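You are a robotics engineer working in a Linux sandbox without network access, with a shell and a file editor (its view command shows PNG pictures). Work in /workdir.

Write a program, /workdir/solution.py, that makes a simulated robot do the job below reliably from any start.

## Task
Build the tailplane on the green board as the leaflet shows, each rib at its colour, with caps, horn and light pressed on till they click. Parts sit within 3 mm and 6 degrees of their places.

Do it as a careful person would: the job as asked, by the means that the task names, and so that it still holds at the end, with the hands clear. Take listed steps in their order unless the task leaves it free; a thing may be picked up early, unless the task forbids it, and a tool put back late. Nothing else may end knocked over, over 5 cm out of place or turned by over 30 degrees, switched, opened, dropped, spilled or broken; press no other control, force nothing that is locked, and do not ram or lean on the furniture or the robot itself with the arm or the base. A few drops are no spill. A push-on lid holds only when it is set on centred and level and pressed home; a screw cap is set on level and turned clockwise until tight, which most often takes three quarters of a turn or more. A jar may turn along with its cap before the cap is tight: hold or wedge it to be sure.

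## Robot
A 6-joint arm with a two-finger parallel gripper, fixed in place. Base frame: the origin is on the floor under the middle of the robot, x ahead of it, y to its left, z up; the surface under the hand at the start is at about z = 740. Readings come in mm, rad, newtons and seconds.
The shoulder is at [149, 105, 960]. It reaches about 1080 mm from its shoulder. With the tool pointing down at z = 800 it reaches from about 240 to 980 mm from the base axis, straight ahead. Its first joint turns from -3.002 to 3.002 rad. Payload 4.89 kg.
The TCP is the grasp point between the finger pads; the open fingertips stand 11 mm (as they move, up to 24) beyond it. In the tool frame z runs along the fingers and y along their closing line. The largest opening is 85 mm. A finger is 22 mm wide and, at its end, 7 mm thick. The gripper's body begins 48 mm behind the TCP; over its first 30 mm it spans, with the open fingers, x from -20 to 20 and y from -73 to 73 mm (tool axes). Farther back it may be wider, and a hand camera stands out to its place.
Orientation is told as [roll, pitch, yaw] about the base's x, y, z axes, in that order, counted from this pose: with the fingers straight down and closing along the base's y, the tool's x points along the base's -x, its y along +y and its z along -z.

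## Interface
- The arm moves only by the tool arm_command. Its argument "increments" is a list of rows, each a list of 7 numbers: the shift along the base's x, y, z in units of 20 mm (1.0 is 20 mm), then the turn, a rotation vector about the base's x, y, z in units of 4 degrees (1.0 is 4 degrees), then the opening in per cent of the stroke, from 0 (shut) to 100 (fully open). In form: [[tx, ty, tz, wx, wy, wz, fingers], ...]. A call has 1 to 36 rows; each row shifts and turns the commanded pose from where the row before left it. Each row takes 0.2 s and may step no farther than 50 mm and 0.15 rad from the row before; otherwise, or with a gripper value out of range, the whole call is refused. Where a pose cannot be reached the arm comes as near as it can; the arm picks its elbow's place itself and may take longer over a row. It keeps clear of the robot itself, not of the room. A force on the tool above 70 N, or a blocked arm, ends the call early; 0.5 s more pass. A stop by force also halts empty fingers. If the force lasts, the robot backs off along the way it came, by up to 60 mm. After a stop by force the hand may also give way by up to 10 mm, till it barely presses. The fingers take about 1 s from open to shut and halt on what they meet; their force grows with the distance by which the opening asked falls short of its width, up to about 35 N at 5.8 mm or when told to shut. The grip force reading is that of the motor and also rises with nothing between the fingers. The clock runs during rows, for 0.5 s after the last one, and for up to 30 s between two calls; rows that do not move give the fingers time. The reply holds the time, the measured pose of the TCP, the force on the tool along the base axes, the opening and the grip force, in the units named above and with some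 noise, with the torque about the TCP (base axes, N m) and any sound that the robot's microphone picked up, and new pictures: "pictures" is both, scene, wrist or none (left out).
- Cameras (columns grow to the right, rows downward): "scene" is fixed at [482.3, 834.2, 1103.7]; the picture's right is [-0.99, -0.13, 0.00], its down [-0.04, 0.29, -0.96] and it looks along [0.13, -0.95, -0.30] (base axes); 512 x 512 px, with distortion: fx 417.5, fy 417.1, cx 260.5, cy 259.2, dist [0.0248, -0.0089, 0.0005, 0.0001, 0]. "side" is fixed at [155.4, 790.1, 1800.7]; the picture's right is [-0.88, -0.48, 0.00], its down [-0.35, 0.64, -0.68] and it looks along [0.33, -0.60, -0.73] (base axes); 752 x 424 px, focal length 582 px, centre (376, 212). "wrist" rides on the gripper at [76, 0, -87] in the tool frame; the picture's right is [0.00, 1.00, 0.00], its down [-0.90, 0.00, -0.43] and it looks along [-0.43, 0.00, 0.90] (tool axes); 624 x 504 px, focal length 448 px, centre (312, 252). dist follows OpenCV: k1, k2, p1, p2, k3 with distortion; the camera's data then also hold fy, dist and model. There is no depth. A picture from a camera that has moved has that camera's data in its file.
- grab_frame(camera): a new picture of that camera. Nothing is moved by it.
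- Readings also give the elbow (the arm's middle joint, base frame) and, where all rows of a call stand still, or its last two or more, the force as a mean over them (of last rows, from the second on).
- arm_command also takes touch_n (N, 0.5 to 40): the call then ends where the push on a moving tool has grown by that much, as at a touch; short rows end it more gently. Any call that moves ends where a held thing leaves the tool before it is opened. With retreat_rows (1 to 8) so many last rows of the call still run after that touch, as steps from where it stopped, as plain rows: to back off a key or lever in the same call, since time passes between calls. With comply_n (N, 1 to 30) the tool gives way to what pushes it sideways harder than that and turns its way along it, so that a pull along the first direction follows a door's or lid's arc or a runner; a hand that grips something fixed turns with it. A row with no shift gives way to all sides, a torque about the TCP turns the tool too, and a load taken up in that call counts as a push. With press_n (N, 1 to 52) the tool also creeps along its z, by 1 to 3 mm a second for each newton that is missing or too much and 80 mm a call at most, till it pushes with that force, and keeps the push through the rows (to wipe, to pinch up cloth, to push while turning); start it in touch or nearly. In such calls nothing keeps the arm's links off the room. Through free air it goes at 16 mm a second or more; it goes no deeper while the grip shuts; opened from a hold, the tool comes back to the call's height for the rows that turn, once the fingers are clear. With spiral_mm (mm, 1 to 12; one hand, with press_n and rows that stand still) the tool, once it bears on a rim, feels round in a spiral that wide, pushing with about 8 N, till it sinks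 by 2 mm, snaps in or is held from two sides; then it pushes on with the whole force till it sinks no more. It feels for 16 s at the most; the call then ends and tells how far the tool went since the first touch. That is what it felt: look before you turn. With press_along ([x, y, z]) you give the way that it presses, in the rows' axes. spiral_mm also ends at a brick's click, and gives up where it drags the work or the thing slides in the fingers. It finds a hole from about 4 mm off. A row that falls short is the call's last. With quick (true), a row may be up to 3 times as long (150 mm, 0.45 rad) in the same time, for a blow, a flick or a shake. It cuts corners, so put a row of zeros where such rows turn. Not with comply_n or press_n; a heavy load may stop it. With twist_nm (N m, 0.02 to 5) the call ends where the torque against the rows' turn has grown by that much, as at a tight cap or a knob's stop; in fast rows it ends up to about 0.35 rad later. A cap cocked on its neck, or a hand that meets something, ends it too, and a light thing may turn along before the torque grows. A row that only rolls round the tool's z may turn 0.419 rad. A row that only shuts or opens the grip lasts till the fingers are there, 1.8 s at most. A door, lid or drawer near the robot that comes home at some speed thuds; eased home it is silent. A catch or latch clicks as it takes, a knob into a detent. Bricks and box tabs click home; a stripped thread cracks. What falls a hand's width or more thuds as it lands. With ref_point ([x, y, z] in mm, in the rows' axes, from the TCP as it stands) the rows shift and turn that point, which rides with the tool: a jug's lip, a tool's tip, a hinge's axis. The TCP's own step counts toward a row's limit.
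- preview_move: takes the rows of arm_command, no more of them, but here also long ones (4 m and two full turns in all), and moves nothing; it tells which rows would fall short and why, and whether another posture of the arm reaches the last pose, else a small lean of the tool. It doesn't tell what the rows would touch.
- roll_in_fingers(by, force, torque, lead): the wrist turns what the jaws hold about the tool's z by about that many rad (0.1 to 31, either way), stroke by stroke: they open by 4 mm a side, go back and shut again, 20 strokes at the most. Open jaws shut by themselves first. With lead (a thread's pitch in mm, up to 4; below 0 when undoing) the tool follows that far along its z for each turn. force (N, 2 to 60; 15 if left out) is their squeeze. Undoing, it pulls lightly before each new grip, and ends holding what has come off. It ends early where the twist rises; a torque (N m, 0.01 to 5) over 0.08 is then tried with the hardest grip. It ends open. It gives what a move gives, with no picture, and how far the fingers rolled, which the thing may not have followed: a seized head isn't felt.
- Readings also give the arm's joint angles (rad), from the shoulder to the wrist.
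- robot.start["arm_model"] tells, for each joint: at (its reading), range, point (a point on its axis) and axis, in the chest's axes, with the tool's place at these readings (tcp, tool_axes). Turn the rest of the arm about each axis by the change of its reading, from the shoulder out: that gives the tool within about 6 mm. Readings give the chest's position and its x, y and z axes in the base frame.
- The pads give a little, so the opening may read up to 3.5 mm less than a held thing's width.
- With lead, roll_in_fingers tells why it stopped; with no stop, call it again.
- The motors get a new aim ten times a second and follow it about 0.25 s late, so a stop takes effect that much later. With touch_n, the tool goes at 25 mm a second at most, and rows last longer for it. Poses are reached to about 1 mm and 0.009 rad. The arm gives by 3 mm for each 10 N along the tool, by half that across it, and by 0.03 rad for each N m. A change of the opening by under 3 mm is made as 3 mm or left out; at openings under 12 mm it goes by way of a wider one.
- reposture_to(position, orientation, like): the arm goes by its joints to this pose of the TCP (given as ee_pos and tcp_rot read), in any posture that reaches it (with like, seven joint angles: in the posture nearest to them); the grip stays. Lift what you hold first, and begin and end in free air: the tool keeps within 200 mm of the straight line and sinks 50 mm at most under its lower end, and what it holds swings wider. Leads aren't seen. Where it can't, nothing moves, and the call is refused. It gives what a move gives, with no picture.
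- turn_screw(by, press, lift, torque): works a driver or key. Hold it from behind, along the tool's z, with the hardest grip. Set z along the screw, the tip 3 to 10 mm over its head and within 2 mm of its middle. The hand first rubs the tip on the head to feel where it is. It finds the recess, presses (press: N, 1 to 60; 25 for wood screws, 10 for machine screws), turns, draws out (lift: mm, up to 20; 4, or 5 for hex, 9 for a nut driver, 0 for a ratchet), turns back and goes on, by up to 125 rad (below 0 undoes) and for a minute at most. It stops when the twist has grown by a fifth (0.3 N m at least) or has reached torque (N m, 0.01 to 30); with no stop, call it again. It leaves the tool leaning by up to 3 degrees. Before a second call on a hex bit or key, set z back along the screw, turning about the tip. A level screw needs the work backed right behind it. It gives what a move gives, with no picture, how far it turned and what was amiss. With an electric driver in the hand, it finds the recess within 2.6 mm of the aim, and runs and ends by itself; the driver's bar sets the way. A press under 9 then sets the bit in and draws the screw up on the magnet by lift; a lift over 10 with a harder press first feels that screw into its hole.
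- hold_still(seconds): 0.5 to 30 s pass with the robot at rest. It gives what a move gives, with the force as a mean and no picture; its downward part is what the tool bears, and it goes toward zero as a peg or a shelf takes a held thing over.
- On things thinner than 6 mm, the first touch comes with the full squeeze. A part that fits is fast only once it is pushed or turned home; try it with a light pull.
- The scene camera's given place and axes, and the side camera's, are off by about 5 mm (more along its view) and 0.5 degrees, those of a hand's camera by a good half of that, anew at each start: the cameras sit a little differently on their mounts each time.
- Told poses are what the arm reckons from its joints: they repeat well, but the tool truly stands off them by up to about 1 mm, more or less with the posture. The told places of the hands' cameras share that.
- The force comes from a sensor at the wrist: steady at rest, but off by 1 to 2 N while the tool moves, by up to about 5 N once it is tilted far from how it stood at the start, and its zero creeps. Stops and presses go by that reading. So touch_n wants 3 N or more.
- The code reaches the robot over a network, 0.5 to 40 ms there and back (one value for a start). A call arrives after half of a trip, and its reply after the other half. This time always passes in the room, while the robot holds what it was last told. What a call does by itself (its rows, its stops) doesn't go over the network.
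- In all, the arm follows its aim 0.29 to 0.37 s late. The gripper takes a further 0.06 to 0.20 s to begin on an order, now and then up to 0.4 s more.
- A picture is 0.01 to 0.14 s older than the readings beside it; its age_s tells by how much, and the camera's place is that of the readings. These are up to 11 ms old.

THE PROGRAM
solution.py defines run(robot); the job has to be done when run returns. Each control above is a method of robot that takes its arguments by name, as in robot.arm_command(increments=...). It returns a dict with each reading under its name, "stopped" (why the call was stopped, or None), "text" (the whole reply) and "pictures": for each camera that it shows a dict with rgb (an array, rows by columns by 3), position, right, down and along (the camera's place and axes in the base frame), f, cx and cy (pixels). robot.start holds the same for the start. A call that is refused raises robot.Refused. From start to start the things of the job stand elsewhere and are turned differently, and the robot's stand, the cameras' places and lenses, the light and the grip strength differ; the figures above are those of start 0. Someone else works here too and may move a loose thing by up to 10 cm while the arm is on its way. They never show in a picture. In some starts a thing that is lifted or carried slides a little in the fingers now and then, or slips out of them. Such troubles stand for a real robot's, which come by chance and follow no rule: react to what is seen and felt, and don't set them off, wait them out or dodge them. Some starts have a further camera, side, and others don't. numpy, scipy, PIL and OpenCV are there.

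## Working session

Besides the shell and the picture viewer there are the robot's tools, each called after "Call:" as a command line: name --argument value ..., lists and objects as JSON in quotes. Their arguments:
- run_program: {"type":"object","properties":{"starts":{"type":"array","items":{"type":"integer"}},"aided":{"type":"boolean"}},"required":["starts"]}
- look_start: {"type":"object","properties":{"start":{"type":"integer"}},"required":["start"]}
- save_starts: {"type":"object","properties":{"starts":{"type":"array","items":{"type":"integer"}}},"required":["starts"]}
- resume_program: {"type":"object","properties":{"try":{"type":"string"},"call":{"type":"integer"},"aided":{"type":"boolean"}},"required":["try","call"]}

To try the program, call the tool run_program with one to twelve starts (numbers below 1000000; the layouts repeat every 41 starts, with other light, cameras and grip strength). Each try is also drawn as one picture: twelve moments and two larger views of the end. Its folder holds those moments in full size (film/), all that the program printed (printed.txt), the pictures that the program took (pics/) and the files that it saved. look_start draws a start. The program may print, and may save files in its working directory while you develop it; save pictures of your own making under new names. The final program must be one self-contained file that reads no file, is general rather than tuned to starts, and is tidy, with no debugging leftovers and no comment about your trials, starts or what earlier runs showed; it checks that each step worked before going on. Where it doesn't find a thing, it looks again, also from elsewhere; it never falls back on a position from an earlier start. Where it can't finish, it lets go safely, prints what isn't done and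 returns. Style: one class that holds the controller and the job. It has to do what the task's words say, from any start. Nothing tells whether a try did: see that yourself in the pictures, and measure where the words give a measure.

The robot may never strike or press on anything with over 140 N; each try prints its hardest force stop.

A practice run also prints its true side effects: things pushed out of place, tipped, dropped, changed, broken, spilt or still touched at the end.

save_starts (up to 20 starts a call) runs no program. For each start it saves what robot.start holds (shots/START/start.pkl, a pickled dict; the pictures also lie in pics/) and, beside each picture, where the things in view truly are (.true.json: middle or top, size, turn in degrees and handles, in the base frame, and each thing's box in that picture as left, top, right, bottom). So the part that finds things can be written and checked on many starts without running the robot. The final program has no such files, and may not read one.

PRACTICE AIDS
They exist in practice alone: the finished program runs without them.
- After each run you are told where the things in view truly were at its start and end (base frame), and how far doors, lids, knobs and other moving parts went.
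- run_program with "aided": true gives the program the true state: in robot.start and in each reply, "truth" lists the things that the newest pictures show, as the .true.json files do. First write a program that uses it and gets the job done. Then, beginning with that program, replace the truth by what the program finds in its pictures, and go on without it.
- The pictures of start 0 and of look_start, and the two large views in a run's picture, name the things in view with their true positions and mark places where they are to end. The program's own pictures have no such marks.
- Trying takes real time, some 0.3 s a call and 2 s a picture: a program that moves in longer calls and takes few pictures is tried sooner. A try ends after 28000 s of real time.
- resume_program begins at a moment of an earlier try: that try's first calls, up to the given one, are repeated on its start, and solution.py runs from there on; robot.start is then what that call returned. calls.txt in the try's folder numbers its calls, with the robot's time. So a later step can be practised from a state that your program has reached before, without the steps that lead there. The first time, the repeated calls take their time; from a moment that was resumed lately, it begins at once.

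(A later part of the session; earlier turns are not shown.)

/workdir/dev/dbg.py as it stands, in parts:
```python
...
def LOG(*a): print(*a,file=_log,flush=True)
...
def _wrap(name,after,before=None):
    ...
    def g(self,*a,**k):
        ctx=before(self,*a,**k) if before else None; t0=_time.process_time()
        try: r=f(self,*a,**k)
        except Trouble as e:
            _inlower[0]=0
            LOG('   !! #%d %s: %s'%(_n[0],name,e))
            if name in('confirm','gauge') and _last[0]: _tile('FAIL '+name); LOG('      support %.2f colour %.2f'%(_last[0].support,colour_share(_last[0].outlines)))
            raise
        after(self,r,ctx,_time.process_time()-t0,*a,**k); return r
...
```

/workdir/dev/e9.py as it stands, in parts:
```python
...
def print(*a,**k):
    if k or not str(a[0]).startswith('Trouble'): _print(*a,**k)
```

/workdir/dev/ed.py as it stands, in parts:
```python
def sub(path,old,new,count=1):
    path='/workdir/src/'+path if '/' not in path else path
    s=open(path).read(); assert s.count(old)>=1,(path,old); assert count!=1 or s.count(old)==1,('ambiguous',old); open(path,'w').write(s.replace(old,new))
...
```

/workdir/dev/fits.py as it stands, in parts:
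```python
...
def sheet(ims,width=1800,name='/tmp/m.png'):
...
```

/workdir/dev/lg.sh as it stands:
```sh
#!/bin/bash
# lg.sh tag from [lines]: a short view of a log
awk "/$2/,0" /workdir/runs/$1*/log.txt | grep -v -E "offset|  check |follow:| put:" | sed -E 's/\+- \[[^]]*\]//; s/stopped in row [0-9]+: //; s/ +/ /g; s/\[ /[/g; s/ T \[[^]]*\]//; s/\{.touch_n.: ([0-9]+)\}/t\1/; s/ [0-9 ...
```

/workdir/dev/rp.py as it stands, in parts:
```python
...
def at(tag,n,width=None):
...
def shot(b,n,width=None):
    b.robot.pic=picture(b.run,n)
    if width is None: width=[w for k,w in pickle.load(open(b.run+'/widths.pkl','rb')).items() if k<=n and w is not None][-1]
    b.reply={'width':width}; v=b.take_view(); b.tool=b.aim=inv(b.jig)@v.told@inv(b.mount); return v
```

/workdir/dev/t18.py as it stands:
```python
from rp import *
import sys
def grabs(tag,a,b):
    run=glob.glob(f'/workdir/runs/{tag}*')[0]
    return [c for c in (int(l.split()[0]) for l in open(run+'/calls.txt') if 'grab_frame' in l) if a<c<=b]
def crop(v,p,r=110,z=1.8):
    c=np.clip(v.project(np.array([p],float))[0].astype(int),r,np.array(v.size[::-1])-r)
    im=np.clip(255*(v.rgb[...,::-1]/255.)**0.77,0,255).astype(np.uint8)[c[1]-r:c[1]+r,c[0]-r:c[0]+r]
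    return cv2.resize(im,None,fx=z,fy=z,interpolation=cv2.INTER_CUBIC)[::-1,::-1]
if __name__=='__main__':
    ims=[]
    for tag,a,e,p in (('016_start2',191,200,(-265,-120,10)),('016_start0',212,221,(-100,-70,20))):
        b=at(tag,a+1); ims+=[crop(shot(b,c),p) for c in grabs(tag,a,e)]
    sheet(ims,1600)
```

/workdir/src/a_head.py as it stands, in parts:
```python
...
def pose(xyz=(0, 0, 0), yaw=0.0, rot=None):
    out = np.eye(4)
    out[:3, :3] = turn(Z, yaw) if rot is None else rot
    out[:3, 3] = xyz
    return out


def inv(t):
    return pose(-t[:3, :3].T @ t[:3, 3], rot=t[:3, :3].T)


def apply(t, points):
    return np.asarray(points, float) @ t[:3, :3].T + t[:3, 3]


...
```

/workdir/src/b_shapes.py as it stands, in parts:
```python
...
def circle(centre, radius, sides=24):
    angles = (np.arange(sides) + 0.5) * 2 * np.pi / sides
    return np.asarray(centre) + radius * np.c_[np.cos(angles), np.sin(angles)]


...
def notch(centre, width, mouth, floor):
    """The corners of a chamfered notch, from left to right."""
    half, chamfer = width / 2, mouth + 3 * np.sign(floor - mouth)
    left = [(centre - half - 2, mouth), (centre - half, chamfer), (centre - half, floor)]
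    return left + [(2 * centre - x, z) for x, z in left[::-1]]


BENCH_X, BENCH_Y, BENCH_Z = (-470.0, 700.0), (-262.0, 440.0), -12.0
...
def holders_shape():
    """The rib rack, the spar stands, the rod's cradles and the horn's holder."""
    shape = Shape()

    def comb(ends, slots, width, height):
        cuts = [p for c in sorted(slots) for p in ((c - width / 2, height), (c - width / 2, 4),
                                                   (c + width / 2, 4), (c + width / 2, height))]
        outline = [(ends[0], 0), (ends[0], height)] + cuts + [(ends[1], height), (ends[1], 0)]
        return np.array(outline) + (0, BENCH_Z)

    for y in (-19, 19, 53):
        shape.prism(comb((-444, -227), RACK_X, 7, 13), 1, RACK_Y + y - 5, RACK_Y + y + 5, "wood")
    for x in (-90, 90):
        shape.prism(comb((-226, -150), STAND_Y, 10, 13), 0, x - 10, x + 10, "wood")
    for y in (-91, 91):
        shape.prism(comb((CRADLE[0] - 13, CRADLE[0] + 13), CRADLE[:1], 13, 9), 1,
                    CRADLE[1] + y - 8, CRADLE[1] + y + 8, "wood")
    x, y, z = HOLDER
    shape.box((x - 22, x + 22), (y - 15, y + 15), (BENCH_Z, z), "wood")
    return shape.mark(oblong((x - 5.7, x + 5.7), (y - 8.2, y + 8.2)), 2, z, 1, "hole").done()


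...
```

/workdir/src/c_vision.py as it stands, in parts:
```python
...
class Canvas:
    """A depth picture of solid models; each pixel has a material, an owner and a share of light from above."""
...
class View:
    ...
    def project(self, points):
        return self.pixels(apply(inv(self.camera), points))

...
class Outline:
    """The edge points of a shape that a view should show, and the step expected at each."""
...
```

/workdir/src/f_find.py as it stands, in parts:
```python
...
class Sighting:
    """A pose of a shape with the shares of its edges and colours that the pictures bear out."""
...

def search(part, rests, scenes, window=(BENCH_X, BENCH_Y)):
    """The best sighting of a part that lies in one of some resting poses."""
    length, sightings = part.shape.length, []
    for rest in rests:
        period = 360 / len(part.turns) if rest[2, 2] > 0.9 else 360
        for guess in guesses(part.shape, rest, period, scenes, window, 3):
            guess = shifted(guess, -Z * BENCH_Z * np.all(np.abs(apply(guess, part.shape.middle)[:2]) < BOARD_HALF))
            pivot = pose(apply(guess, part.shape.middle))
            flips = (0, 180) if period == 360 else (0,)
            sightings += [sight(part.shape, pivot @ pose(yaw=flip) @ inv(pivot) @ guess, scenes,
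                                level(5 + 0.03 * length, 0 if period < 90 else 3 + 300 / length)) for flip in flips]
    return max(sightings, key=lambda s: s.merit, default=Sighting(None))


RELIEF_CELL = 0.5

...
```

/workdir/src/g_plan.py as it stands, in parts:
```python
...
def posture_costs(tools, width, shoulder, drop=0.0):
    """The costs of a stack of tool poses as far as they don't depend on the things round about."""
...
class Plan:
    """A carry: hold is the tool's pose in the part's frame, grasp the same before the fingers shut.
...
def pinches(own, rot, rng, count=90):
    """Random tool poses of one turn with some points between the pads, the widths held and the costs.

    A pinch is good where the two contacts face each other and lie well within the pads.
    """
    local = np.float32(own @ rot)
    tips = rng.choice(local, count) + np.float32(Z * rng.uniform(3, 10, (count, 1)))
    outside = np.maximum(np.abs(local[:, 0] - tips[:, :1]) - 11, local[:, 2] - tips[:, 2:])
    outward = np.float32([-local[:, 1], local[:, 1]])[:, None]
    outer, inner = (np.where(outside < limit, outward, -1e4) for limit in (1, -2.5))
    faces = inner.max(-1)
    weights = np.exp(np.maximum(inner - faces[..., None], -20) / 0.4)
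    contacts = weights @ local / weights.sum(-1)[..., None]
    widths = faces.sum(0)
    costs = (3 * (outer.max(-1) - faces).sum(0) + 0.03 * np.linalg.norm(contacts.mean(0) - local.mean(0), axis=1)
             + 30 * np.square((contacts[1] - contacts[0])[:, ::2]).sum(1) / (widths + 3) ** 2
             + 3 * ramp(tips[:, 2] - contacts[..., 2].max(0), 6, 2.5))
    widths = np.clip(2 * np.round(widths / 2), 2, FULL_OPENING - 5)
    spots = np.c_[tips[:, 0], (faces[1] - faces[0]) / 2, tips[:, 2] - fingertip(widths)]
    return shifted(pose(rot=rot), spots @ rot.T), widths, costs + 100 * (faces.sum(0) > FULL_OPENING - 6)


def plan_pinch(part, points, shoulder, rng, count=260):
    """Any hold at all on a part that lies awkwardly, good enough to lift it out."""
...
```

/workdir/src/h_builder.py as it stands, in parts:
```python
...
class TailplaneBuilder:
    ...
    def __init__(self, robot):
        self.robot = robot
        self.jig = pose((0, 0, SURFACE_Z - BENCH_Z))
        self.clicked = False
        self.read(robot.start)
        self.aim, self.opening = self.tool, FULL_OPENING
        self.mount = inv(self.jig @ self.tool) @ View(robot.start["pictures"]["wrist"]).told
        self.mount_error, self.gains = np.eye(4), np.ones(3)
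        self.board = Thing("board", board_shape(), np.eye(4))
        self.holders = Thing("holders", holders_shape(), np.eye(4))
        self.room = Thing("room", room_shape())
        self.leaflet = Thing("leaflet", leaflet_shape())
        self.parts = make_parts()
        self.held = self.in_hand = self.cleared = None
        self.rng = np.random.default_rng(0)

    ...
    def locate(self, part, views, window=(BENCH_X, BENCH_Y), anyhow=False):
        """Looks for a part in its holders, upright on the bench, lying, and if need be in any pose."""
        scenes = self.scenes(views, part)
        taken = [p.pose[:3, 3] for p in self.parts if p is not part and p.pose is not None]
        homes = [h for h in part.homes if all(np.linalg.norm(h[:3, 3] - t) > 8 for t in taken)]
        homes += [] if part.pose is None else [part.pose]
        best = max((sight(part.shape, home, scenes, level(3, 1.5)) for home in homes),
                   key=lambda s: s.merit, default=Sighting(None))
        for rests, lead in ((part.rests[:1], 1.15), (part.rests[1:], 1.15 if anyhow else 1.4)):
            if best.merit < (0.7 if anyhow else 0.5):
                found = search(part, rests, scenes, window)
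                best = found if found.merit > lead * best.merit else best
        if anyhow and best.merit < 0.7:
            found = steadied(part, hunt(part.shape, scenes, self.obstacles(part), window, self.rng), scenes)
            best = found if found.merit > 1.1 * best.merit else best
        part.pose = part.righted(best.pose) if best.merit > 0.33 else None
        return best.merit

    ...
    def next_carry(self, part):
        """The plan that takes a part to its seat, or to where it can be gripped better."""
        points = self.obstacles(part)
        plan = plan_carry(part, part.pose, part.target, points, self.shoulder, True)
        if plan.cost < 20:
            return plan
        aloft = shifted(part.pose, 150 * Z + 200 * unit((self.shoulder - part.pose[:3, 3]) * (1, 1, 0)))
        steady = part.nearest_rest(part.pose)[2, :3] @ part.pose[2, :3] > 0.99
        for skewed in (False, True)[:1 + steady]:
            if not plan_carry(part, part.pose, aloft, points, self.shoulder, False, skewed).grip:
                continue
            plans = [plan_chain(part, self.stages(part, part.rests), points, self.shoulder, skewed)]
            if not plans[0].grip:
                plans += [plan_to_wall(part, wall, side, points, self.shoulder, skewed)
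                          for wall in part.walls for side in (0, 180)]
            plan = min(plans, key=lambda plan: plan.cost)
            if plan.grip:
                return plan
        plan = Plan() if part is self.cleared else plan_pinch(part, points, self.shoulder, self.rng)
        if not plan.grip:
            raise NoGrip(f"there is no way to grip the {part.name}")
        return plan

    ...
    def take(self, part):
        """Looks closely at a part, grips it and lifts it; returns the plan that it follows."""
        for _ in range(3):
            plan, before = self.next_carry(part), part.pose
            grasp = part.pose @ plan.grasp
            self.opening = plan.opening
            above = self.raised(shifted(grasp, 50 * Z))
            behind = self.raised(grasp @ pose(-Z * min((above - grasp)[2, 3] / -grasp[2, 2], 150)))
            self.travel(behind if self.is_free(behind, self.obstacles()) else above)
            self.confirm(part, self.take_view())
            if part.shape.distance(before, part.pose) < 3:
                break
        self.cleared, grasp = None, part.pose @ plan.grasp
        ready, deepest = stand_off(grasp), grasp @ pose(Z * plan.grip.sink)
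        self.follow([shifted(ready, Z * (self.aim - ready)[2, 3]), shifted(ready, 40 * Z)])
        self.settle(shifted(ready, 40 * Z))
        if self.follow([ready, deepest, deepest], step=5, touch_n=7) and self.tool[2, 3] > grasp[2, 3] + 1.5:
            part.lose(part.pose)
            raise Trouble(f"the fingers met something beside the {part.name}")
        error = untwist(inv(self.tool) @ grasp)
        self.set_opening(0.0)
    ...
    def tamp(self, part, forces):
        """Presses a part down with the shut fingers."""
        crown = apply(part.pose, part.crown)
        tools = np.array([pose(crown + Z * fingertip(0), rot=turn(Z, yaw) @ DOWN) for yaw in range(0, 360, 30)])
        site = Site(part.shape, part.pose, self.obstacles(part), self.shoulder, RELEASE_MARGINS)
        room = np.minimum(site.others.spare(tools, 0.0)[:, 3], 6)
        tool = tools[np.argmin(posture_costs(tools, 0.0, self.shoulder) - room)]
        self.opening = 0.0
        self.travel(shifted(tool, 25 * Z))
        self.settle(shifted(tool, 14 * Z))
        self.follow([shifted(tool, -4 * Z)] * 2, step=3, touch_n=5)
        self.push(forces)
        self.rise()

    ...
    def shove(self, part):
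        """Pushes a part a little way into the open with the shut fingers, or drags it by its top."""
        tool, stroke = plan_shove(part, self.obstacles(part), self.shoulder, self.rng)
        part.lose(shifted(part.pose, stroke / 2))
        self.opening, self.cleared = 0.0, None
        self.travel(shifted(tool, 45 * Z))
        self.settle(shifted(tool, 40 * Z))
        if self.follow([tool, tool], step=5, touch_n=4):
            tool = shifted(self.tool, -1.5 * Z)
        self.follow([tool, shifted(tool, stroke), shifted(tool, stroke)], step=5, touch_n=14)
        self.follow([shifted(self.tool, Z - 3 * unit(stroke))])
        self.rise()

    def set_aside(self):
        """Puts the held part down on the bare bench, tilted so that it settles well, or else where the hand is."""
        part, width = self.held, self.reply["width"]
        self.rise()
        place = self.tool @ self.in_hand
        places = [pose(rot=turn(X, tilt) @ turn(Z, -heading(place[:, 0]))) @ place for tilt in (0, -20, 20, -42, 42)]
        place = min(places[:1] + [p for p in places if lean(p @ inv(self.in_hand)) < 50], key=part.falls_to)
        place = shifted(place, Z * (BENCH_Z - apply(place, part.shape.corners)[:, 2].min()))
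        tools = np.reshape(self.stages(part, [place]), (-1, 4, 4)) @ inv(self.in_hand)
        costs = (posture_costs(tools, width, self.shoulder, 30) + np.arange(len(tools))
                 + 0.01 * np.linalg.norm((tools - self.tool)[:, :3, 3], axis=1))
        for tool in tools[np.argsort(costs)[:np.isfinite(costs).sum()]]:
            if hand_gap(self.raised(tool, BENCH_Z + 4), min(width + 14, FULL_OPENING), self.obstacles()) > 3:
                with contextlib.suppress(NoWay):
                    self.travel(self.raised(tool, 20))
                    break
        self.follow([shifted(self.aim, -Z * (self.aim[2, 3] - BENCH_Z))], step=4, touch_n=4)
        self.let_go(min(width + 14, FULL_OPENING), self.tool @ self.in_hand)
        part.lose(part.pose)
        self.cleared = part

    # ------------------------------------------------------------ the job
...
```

View /tmp/m.png

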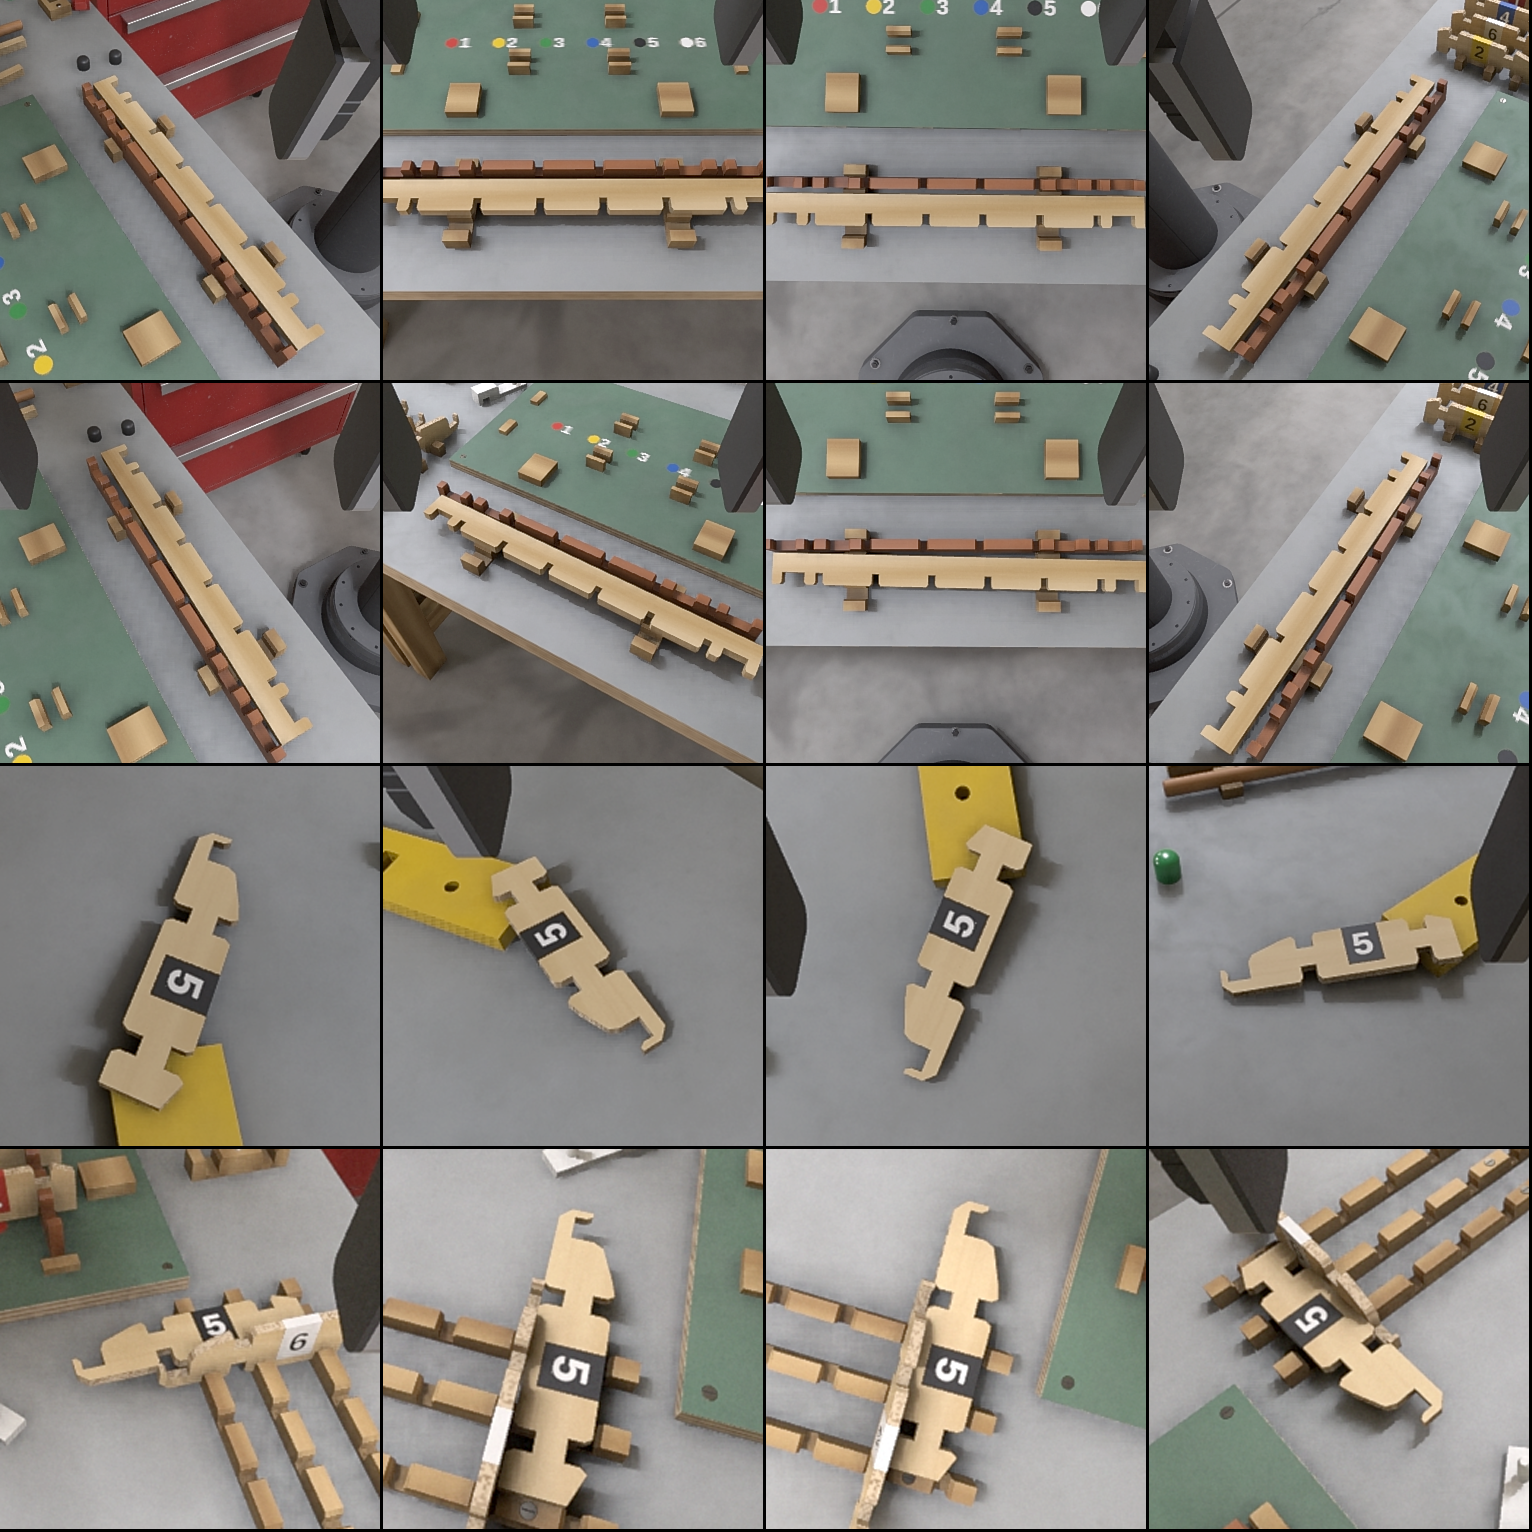

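```bash
cd /workdir; dev/lg.sh 022_start12 '#46 locate' 32 170; cd dev; cat > t24.py <<'EOF'
from t18 import *
ims=[]
for tag,a,e,p,r in (('022_start12',170,240,(90,-190,0),70),('022_start12',505,521,(-300,-130,0),70)):
    b=at(tag,e); 
    for c in grabs(tag,a,e)[:40]:
        v=shot(b,c); q=v.project(np.array([p],float))[0]; d=np.linalg.norm(v.camera[:3,3]-p)
        if d<330 and 70<q[0]<550 and 70<q[1]<430 and not v.hand[int(q[1]),int(q[0])]:
            o=Outline(v,b.holders.shape,inv(v.camera),Canvas(v),5000); im=np.clip(255*(v.rgb[...,::-1]/255.)**0.77,0,255).astype(np.uint8); z=3.5
            im=cv2.resize(im,None,fx=z,fy=z,interpolation=cv2.INTER_CUBIC)
            for u in o.pixels: cv2.circle(im,tuple(np.round(((u+0.5)*z-0.5)*16).astype(int).tolist()),14,(255,0,255),-1,cv2.LINE_AA,4)
            x,y=(q*z).astype(int); R=int(r*z); ims.append(im[y-R:y+R,x-R:x+R][::-1,::-1]); print(c,d)
sheet(ims[:6],1500)
EOF
python t24.py
```

```text
 #46 locate main spar 0.72 [2. -190. 10.] up [-0.0, 1.0, -0.0] yaw 0
== main spar (after #46, t=116)
 plan cost PINCH 13.1 w 8 open 22 tip [-165. 3. 20.] lean 29
 #48 confirm sup 0.62 col 1.00 [-1. -0.8 0. 0. 0. 0.3]
 !! #54 take: the fingers missed the main spar
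 find_again main spar [1.3 -190.7 9.8]
 #64 locate main spar 0.77 [7. -191. 9.] up [0.0, -1.0, -0.0] yaw 179
== main spar (after #64, t=188)
 plan cost 35.5 w 28 open 60 tip [-123.6 -1.5 14. ] lean 24 10 skew goal [-0. 20. 4.5 -0. -127.3 127.3]
 #67 confirm sup 0.66 col 1.00 [-0.2 -0.3 0. -0. 0. -0.1]
 !! #73 take: the fingers missed the main spar
 find_again main spar [6.8 -191.5 9.5]
 #83 locate main spar 0.75 [9. -189. 10.] up [-0.0, 1.0, -0.0] yaw 1
== main spar (after #83, t=263)
 plan cost 45.1 w 28 open 50 tip [142.8 -0. 14. ] lean 38 30 skew goal [-0. 20. 4.5 90. -0. 0. ]
 #86 confirm sup 0.71 col 1.00 [-1.1 -0.7 0. 0. 0. 0. ]
 !! #93 take: the fingers missed the main spar
 find_again main spar [7.8 -189.4 9.7]
 #103 locate main spar 0.77 [9. -193. 10.] up [0.0, -1.0, -0.0] yaw -177
== main spar (after #103, t=339)
 plan cost 31.9 w 28 open 37 tip [126. 1.5 14. ] lean 20 0 skew goal [-0. 20. 4.5 -0. -127.3 127.3]
 #106 confirm sup 0.67 col 1.00 [-0.3 0.1 0. 0. 0. 0.1]
 #112 took w 29.4
 #114 gauge sup 0.33 col 1.00 [-0.6 -0.7 -0.1 -0. -0. 0.3] w 29.4
 #117 t9 tcp [-127.2 7. 29. ] F [0.9 -0.6 3.9] w 29.4 
 #118 {} tcp [-127.2 7.1 29. ] F [0.8 -2.7 8.7] w 29.4 
 #119 {} tcp [-127.2 7. 28.9] F [-0.3 -1.1 12.3] w 29.4 
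 #120 {} tcp [-127.1 5.8 23.4] F [0.3 -1.9 5.2] w 28.5 
 lower drop 4 short -3.3 off [-0.2 -0.9 1. 0.2 -0.1 -0. ]
 #122 stand_up main spar
 #123 {} tcp [0.1 30.6 48.6] F [0.9 0.1 -0.1] w 85.1 
 #124 {} tcp [-0.1 30.6 32.2] F [1. 0.2 0.1] w 85.1 
506 218.90701666136442
```

```bash
cd /workdir/dev; cat > t24.py <<'EOF'
from t18 import *
ims=[]
for tag,cs,p,r in (('022_start12',(376,397),(90,-190,0),60),('022_start11',(326,347),(-250,-130,0),60)):
    b=at(tag,cs[1]); k=0
    for c in grabs(tag,*cs):
        v=shot(b,c); q=v.project(np.array([p],float))[0]; d=np.linalg.norm(v.camera[:3,3]-p)
        steep=(v.camera[2,3])/d
        if d<430 and 70<q[0]<550 and 70<q[1]<430 and not v.hand[int(q[1]),int(q[0])] and steep<0.92 and k<3:
            k+=1
            o=Outline(v,b.holders.shape,inv(v.camera),Canvas(v),5000); im=np.clip(255*(v.rgb[...,::-1]/255.)**0.77,0,255).astype(np.uint8); z=4
            im=cv2.resize(im,None,fx=z,fy=z,interpolation=cv2.INTER_CUBIC)
            for u in o.pixels: cv2.circle(im,tuple(np.round(((u+0.5)*z-0.5)*16).astype(int).tolist()),14,(255,0,255),-1,cv2.LINE_AA,4)
            x,y=(q*z).astype(int); R=int(r*z); ims.append(im[y-R:y+R,x-R:x+R][::-1,::-1]); print(c,d)
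sheet(ims[:6],1500)
EOF
python t24.py
```

```text
378 222.93106138129403
391 380.36501437166805
393 373.1557233824271
332 420.0943799761671
338 384.345972169147
341 262.4871147476632
```

View /tmp/m.png

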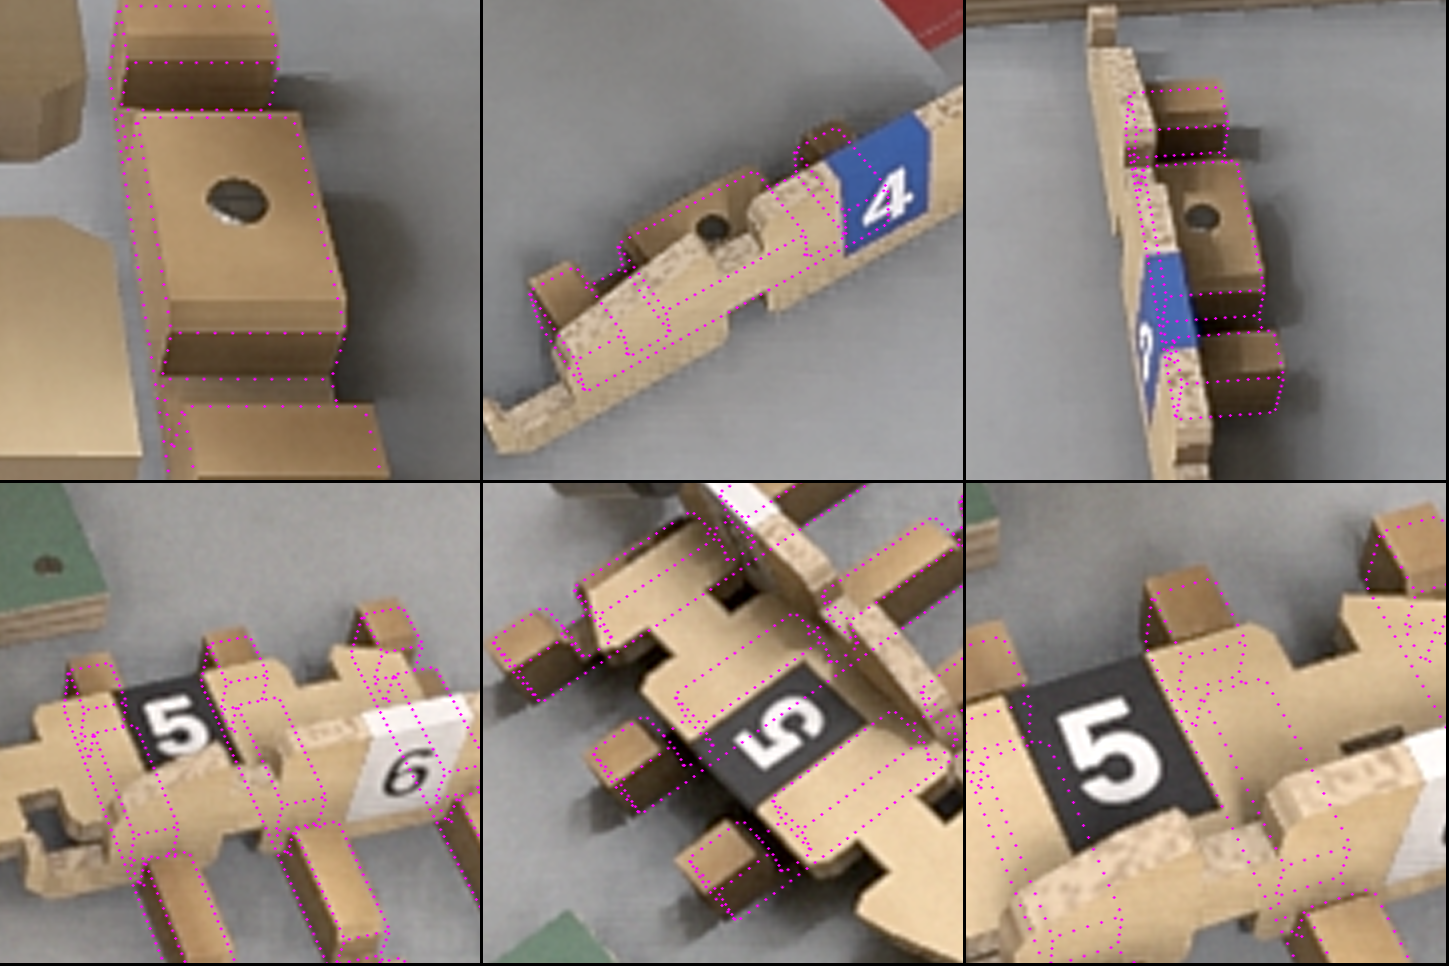

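```bash
cd /workdir/dev && cat > /tmp/e.py <<'EOF'
from ed import *
sub('b_shapes.py','''        cuts = [p for c in sorted(slots) for p in ((c - width / 2, height), (c - width / 2, 4),
                                                   (c + width / 2, 4), (c + width / 2, height))]
''','''        cuts = [p for centre in sorted(slots) for p in notch(centre, width, height, 4)]
''')
sub('b_shapes.py','RACK_X, 7, 13)','RACK_X, 7, 16)')
sub('b_shapes.py','STAND_Y, 10, 13)','STAND_Y, 10, 16)')
sub('b_shapes.py','CRADLE[:1], 13, 9)','CRADLE[:1], 13, 12)')
sub('g_plan.py','''             + 30 * np.square((contacts[1] - contacts[0])[:, ::2]).sum(1) / (widths + 3) ** 2
''','''             + np.square(contacts[1] - contacts[0]) @ (70, 0, 30) / (widths + 3) ** 2
''')
sub('h_builder.py','''        plan = Plan() if part is self.cleared else plan_pinch(part, points, self.shoulder, self.rng)
''','''        plan = plan_pinch(part, points, self.shoulder, self.rng)
''')
sub('h_builder.py','self.held = self.in_hand = self.cleared = None','self.held = self.in_hand = None')
sub('h_builder.py','self.cleared, grasp = None, part.pose @ plan.grasp','grasp = part.pose @ plan.grasp')
sub('h_builder.py','self.opening, self.cleared = 0.0, None','self.opening = 0.0')
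sub('h_builder.py','''        self.cleared = part
''','')
sub('h_builder.py','''        costs = (posture_costs(tools, width, self.shoulder, 30) + np.arange(len(tools))
                 + 0.01 * np.linalg.norm((tools - self.tool)[:, :3, 3], axis=1))
''','''        costs = (posture_costs(tools, width, self.shoulder, 30) + 0.6 * np.arange(len(tools))
                 + 0.02 * np.linalg.norm((tools - self.tool)[:, :3, 3], axis=1))
''')
sub('f_find.py','''def search(part, rests, scenes, window=(BENCH_X, BENCH_Y)):
    """The best sighting of a part that lies in one of some resting poses."""
''','''def search(part, rests, scenes, window, others):
    """The best sighting of a part in one of some resting poses, leaving out those that are really other parts."""
''')
sub('f_find.py','''    return max(sightings, key=lambda s: s.merit, default=Sighting(None))


RELIEF''','''    tree = KDTree(np.vstack([apply(other.pose, other.shape.skin) for other in others] + [-1e3 * Z]))
    return max((s for s in sightings if np.mean(tree.query(apply(s.pose, part.shape.skin[::5]), distance_upper_bound=2)[0] < 2) < 0.4),
               key=lambda s: s.merit, default=Sighting(None))


RELIEF''')
sub('h_builder.py','''        taken = [p.pose[:3, 3] for p in self.parts if p is not part and p.pose is not None]
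        homes = [h for h in part.homes if all(np.linalg.norm(h[:3, 3] - t) > 8 for t in taken)]
''','''        others = [other for other in self.parts if other is not part and other.pose is not None]
        homes = [h for h in part.homes if all(np.linalg.norm((h - other.pose)[:3, 3]) > 8 for other in others)]
''')
sub('h_builder.py','search(part, rests, scenes, window)','search(part, rests, scenes, window, others)')
sub('/workdir/dev/dbg.py',"LOG('   !! #%d %s: %s'%(_n[0],name,e))","LOG('   !! #%d %s: %s'%(_n[0],name,e),[w for w in _widths.values() if w is not None][-3:] if 'missed' in str(e) else '')")
EOF
PYTHONPATH=. python /tmp/e.py; cat > t24.py <<'EOF'
from t18 import *
ims=[]
for tag,cs,p,r in (('022_start12',(376,397),(90,-190,0),60),('022_start12',(228,240),(331,76,-5),45),('022_start12',(228,240),(331,-106,-5),45),('022_start12',(355,380),(352,-210,-5),45)):
    b=at(tag,cs[1]); k=0
    for c in grabs(tag,*cs):
        v=shot(b,c); q=v.project(np.array([p],float))[0]; d=np.linalg.norm(v.camera[:3,3]-p)
        steep=(v.camera[2,3])/d
        if d<530 and 50<q[0]<570 and 50<q[1]<450 and not v.hand[int(q[1]),int(q[0])] and steep<0.95 and k<2:
            k+=1
            o=Outline(v,b.holders.shape,inv(v.camera),Canvas(v),5000); im=np.clip(255*(v.rgb[...,::-1]/255.)**0.77,0,255).astype(np.uint8); z=4
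            im=cv2.resize(im,None,fx=z,fy=z,interpolation=cv2.INTER_CUBIC)
            for u in o.pixels: cv2.circle(im,tuple(np.round(((u+0.5)*z-0.5)*16).astype(int).tolist()),14,(255,0,255),-1,cv2.LINE_AA,4)
            x,y=(q*z).astype(int); R=int(r*z); ims.append(im[y-R:y+R,x-R:x+R][::-1,::-1]); print(c,d)
sheet(ims,1500)
b=at('022_start12',422); p=b.P['black rib']; vs=[shot(b,c) for c in grabs('022_start12',420,430)]; p.pose=None
print(b.locate(p,vs,[(-200,200),(-200,200)],True),apply(p.pose,p.shape.middle),p.pose[2,:3])
EOF
python t24.py
```

```text
378 222.93106138129403
391 380.36501437166805
235 430.41352797661824
237 402.8005047189658
233 391.368638018556
235 328.94070544482224
369 507.35069503179784
0.5526958818698166 [53.39 14.65 31.59] [0. 1. 0.]
```

View /tmp/m.png

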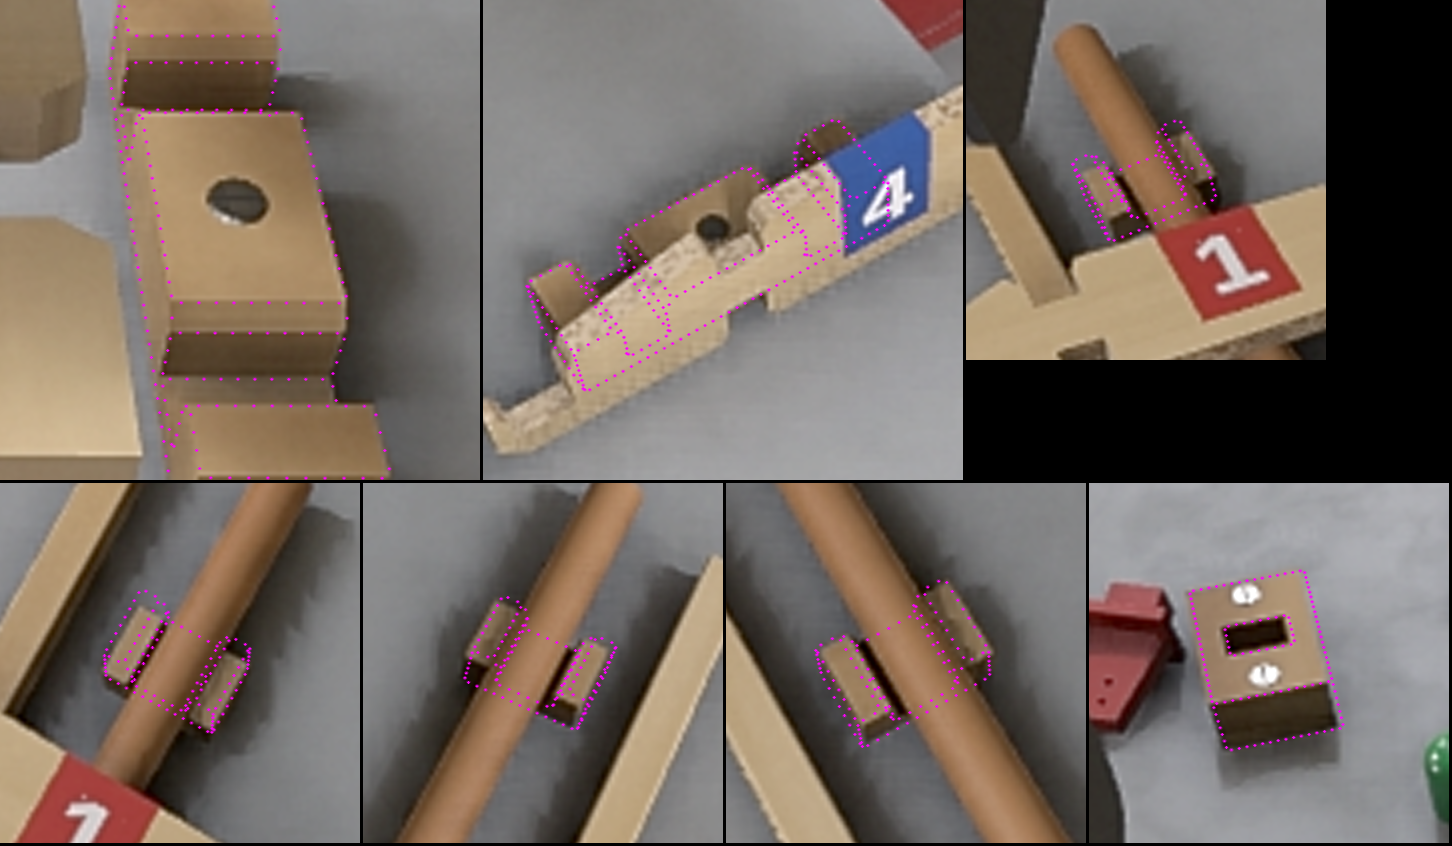

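```bash
cd /workdir; sed -i 's/CRADLE\[:1\], 13, 12)/CRADLE[:1], 13, 10)/' src/b_shapes.py; grep -h "misfit" runs/01[6-9]*/log.txt runs/02*/log.txt | awk '{n=$3" "$4; v=$5; if ($3=="elevator") {n=$3; v=$4}; if ($3=="leading") {v=$6}; if (v+0>2.4 || v=="inf") print n, v, $NF=="!!"?$(NF-1):$NF}' | sort | uniq -c | sort -k2,3 | awk '{printf "%s;", $0} END {print ""}' | sed 's/  */ /g'
```

```text
 1 black rib 2.6 3; 1 black rib 2.7 3; 1 black rib 4.9 4; 1 black rib 5.0 4; 1 black rib 5.1 4; 1 black rib 5.4 4; 1 black rib 5.7 3; 1 black rib 6.7 3; 2 black rib 2.5 3; 1 blue rib 5.9 4; 2 blue rib 5.3 3; 3 blue rib 5.8 4; 1 green rib 5.8 4; 1 green rib 6.7 3; 1 green rib 6.9 3; 3 green rib 6.0 4; 1 hinge spar 2.8 3; 1 hinge spar 3.0 3; 2 hinge spar 2.9 3; 1 main spar 3.1 3; 1 red rib 5.4 3; 1 red rib 5.7 4; 1 red rib 5.9 4; 1 red rib 6.0 3; 1 red rib 6.3 4; 1 red rib 6.9 4; 1 white rib 2.8 3; 1 white rib 3.1 3; 1 white rib 5.3 4; 1 white rib 5.5 4; 1 white rib 5.9 4; 1 white rib 6.2 4; 1 white rib 6.7 3; 1 white rib 6.8 3; 1 yellow rib 6.1 4; 1 yellow rib 6.5 4; 1 yellow rib 7.1 3; 1 yellow rib 7.3 3; 2 yellow rib 5.9 4;
```

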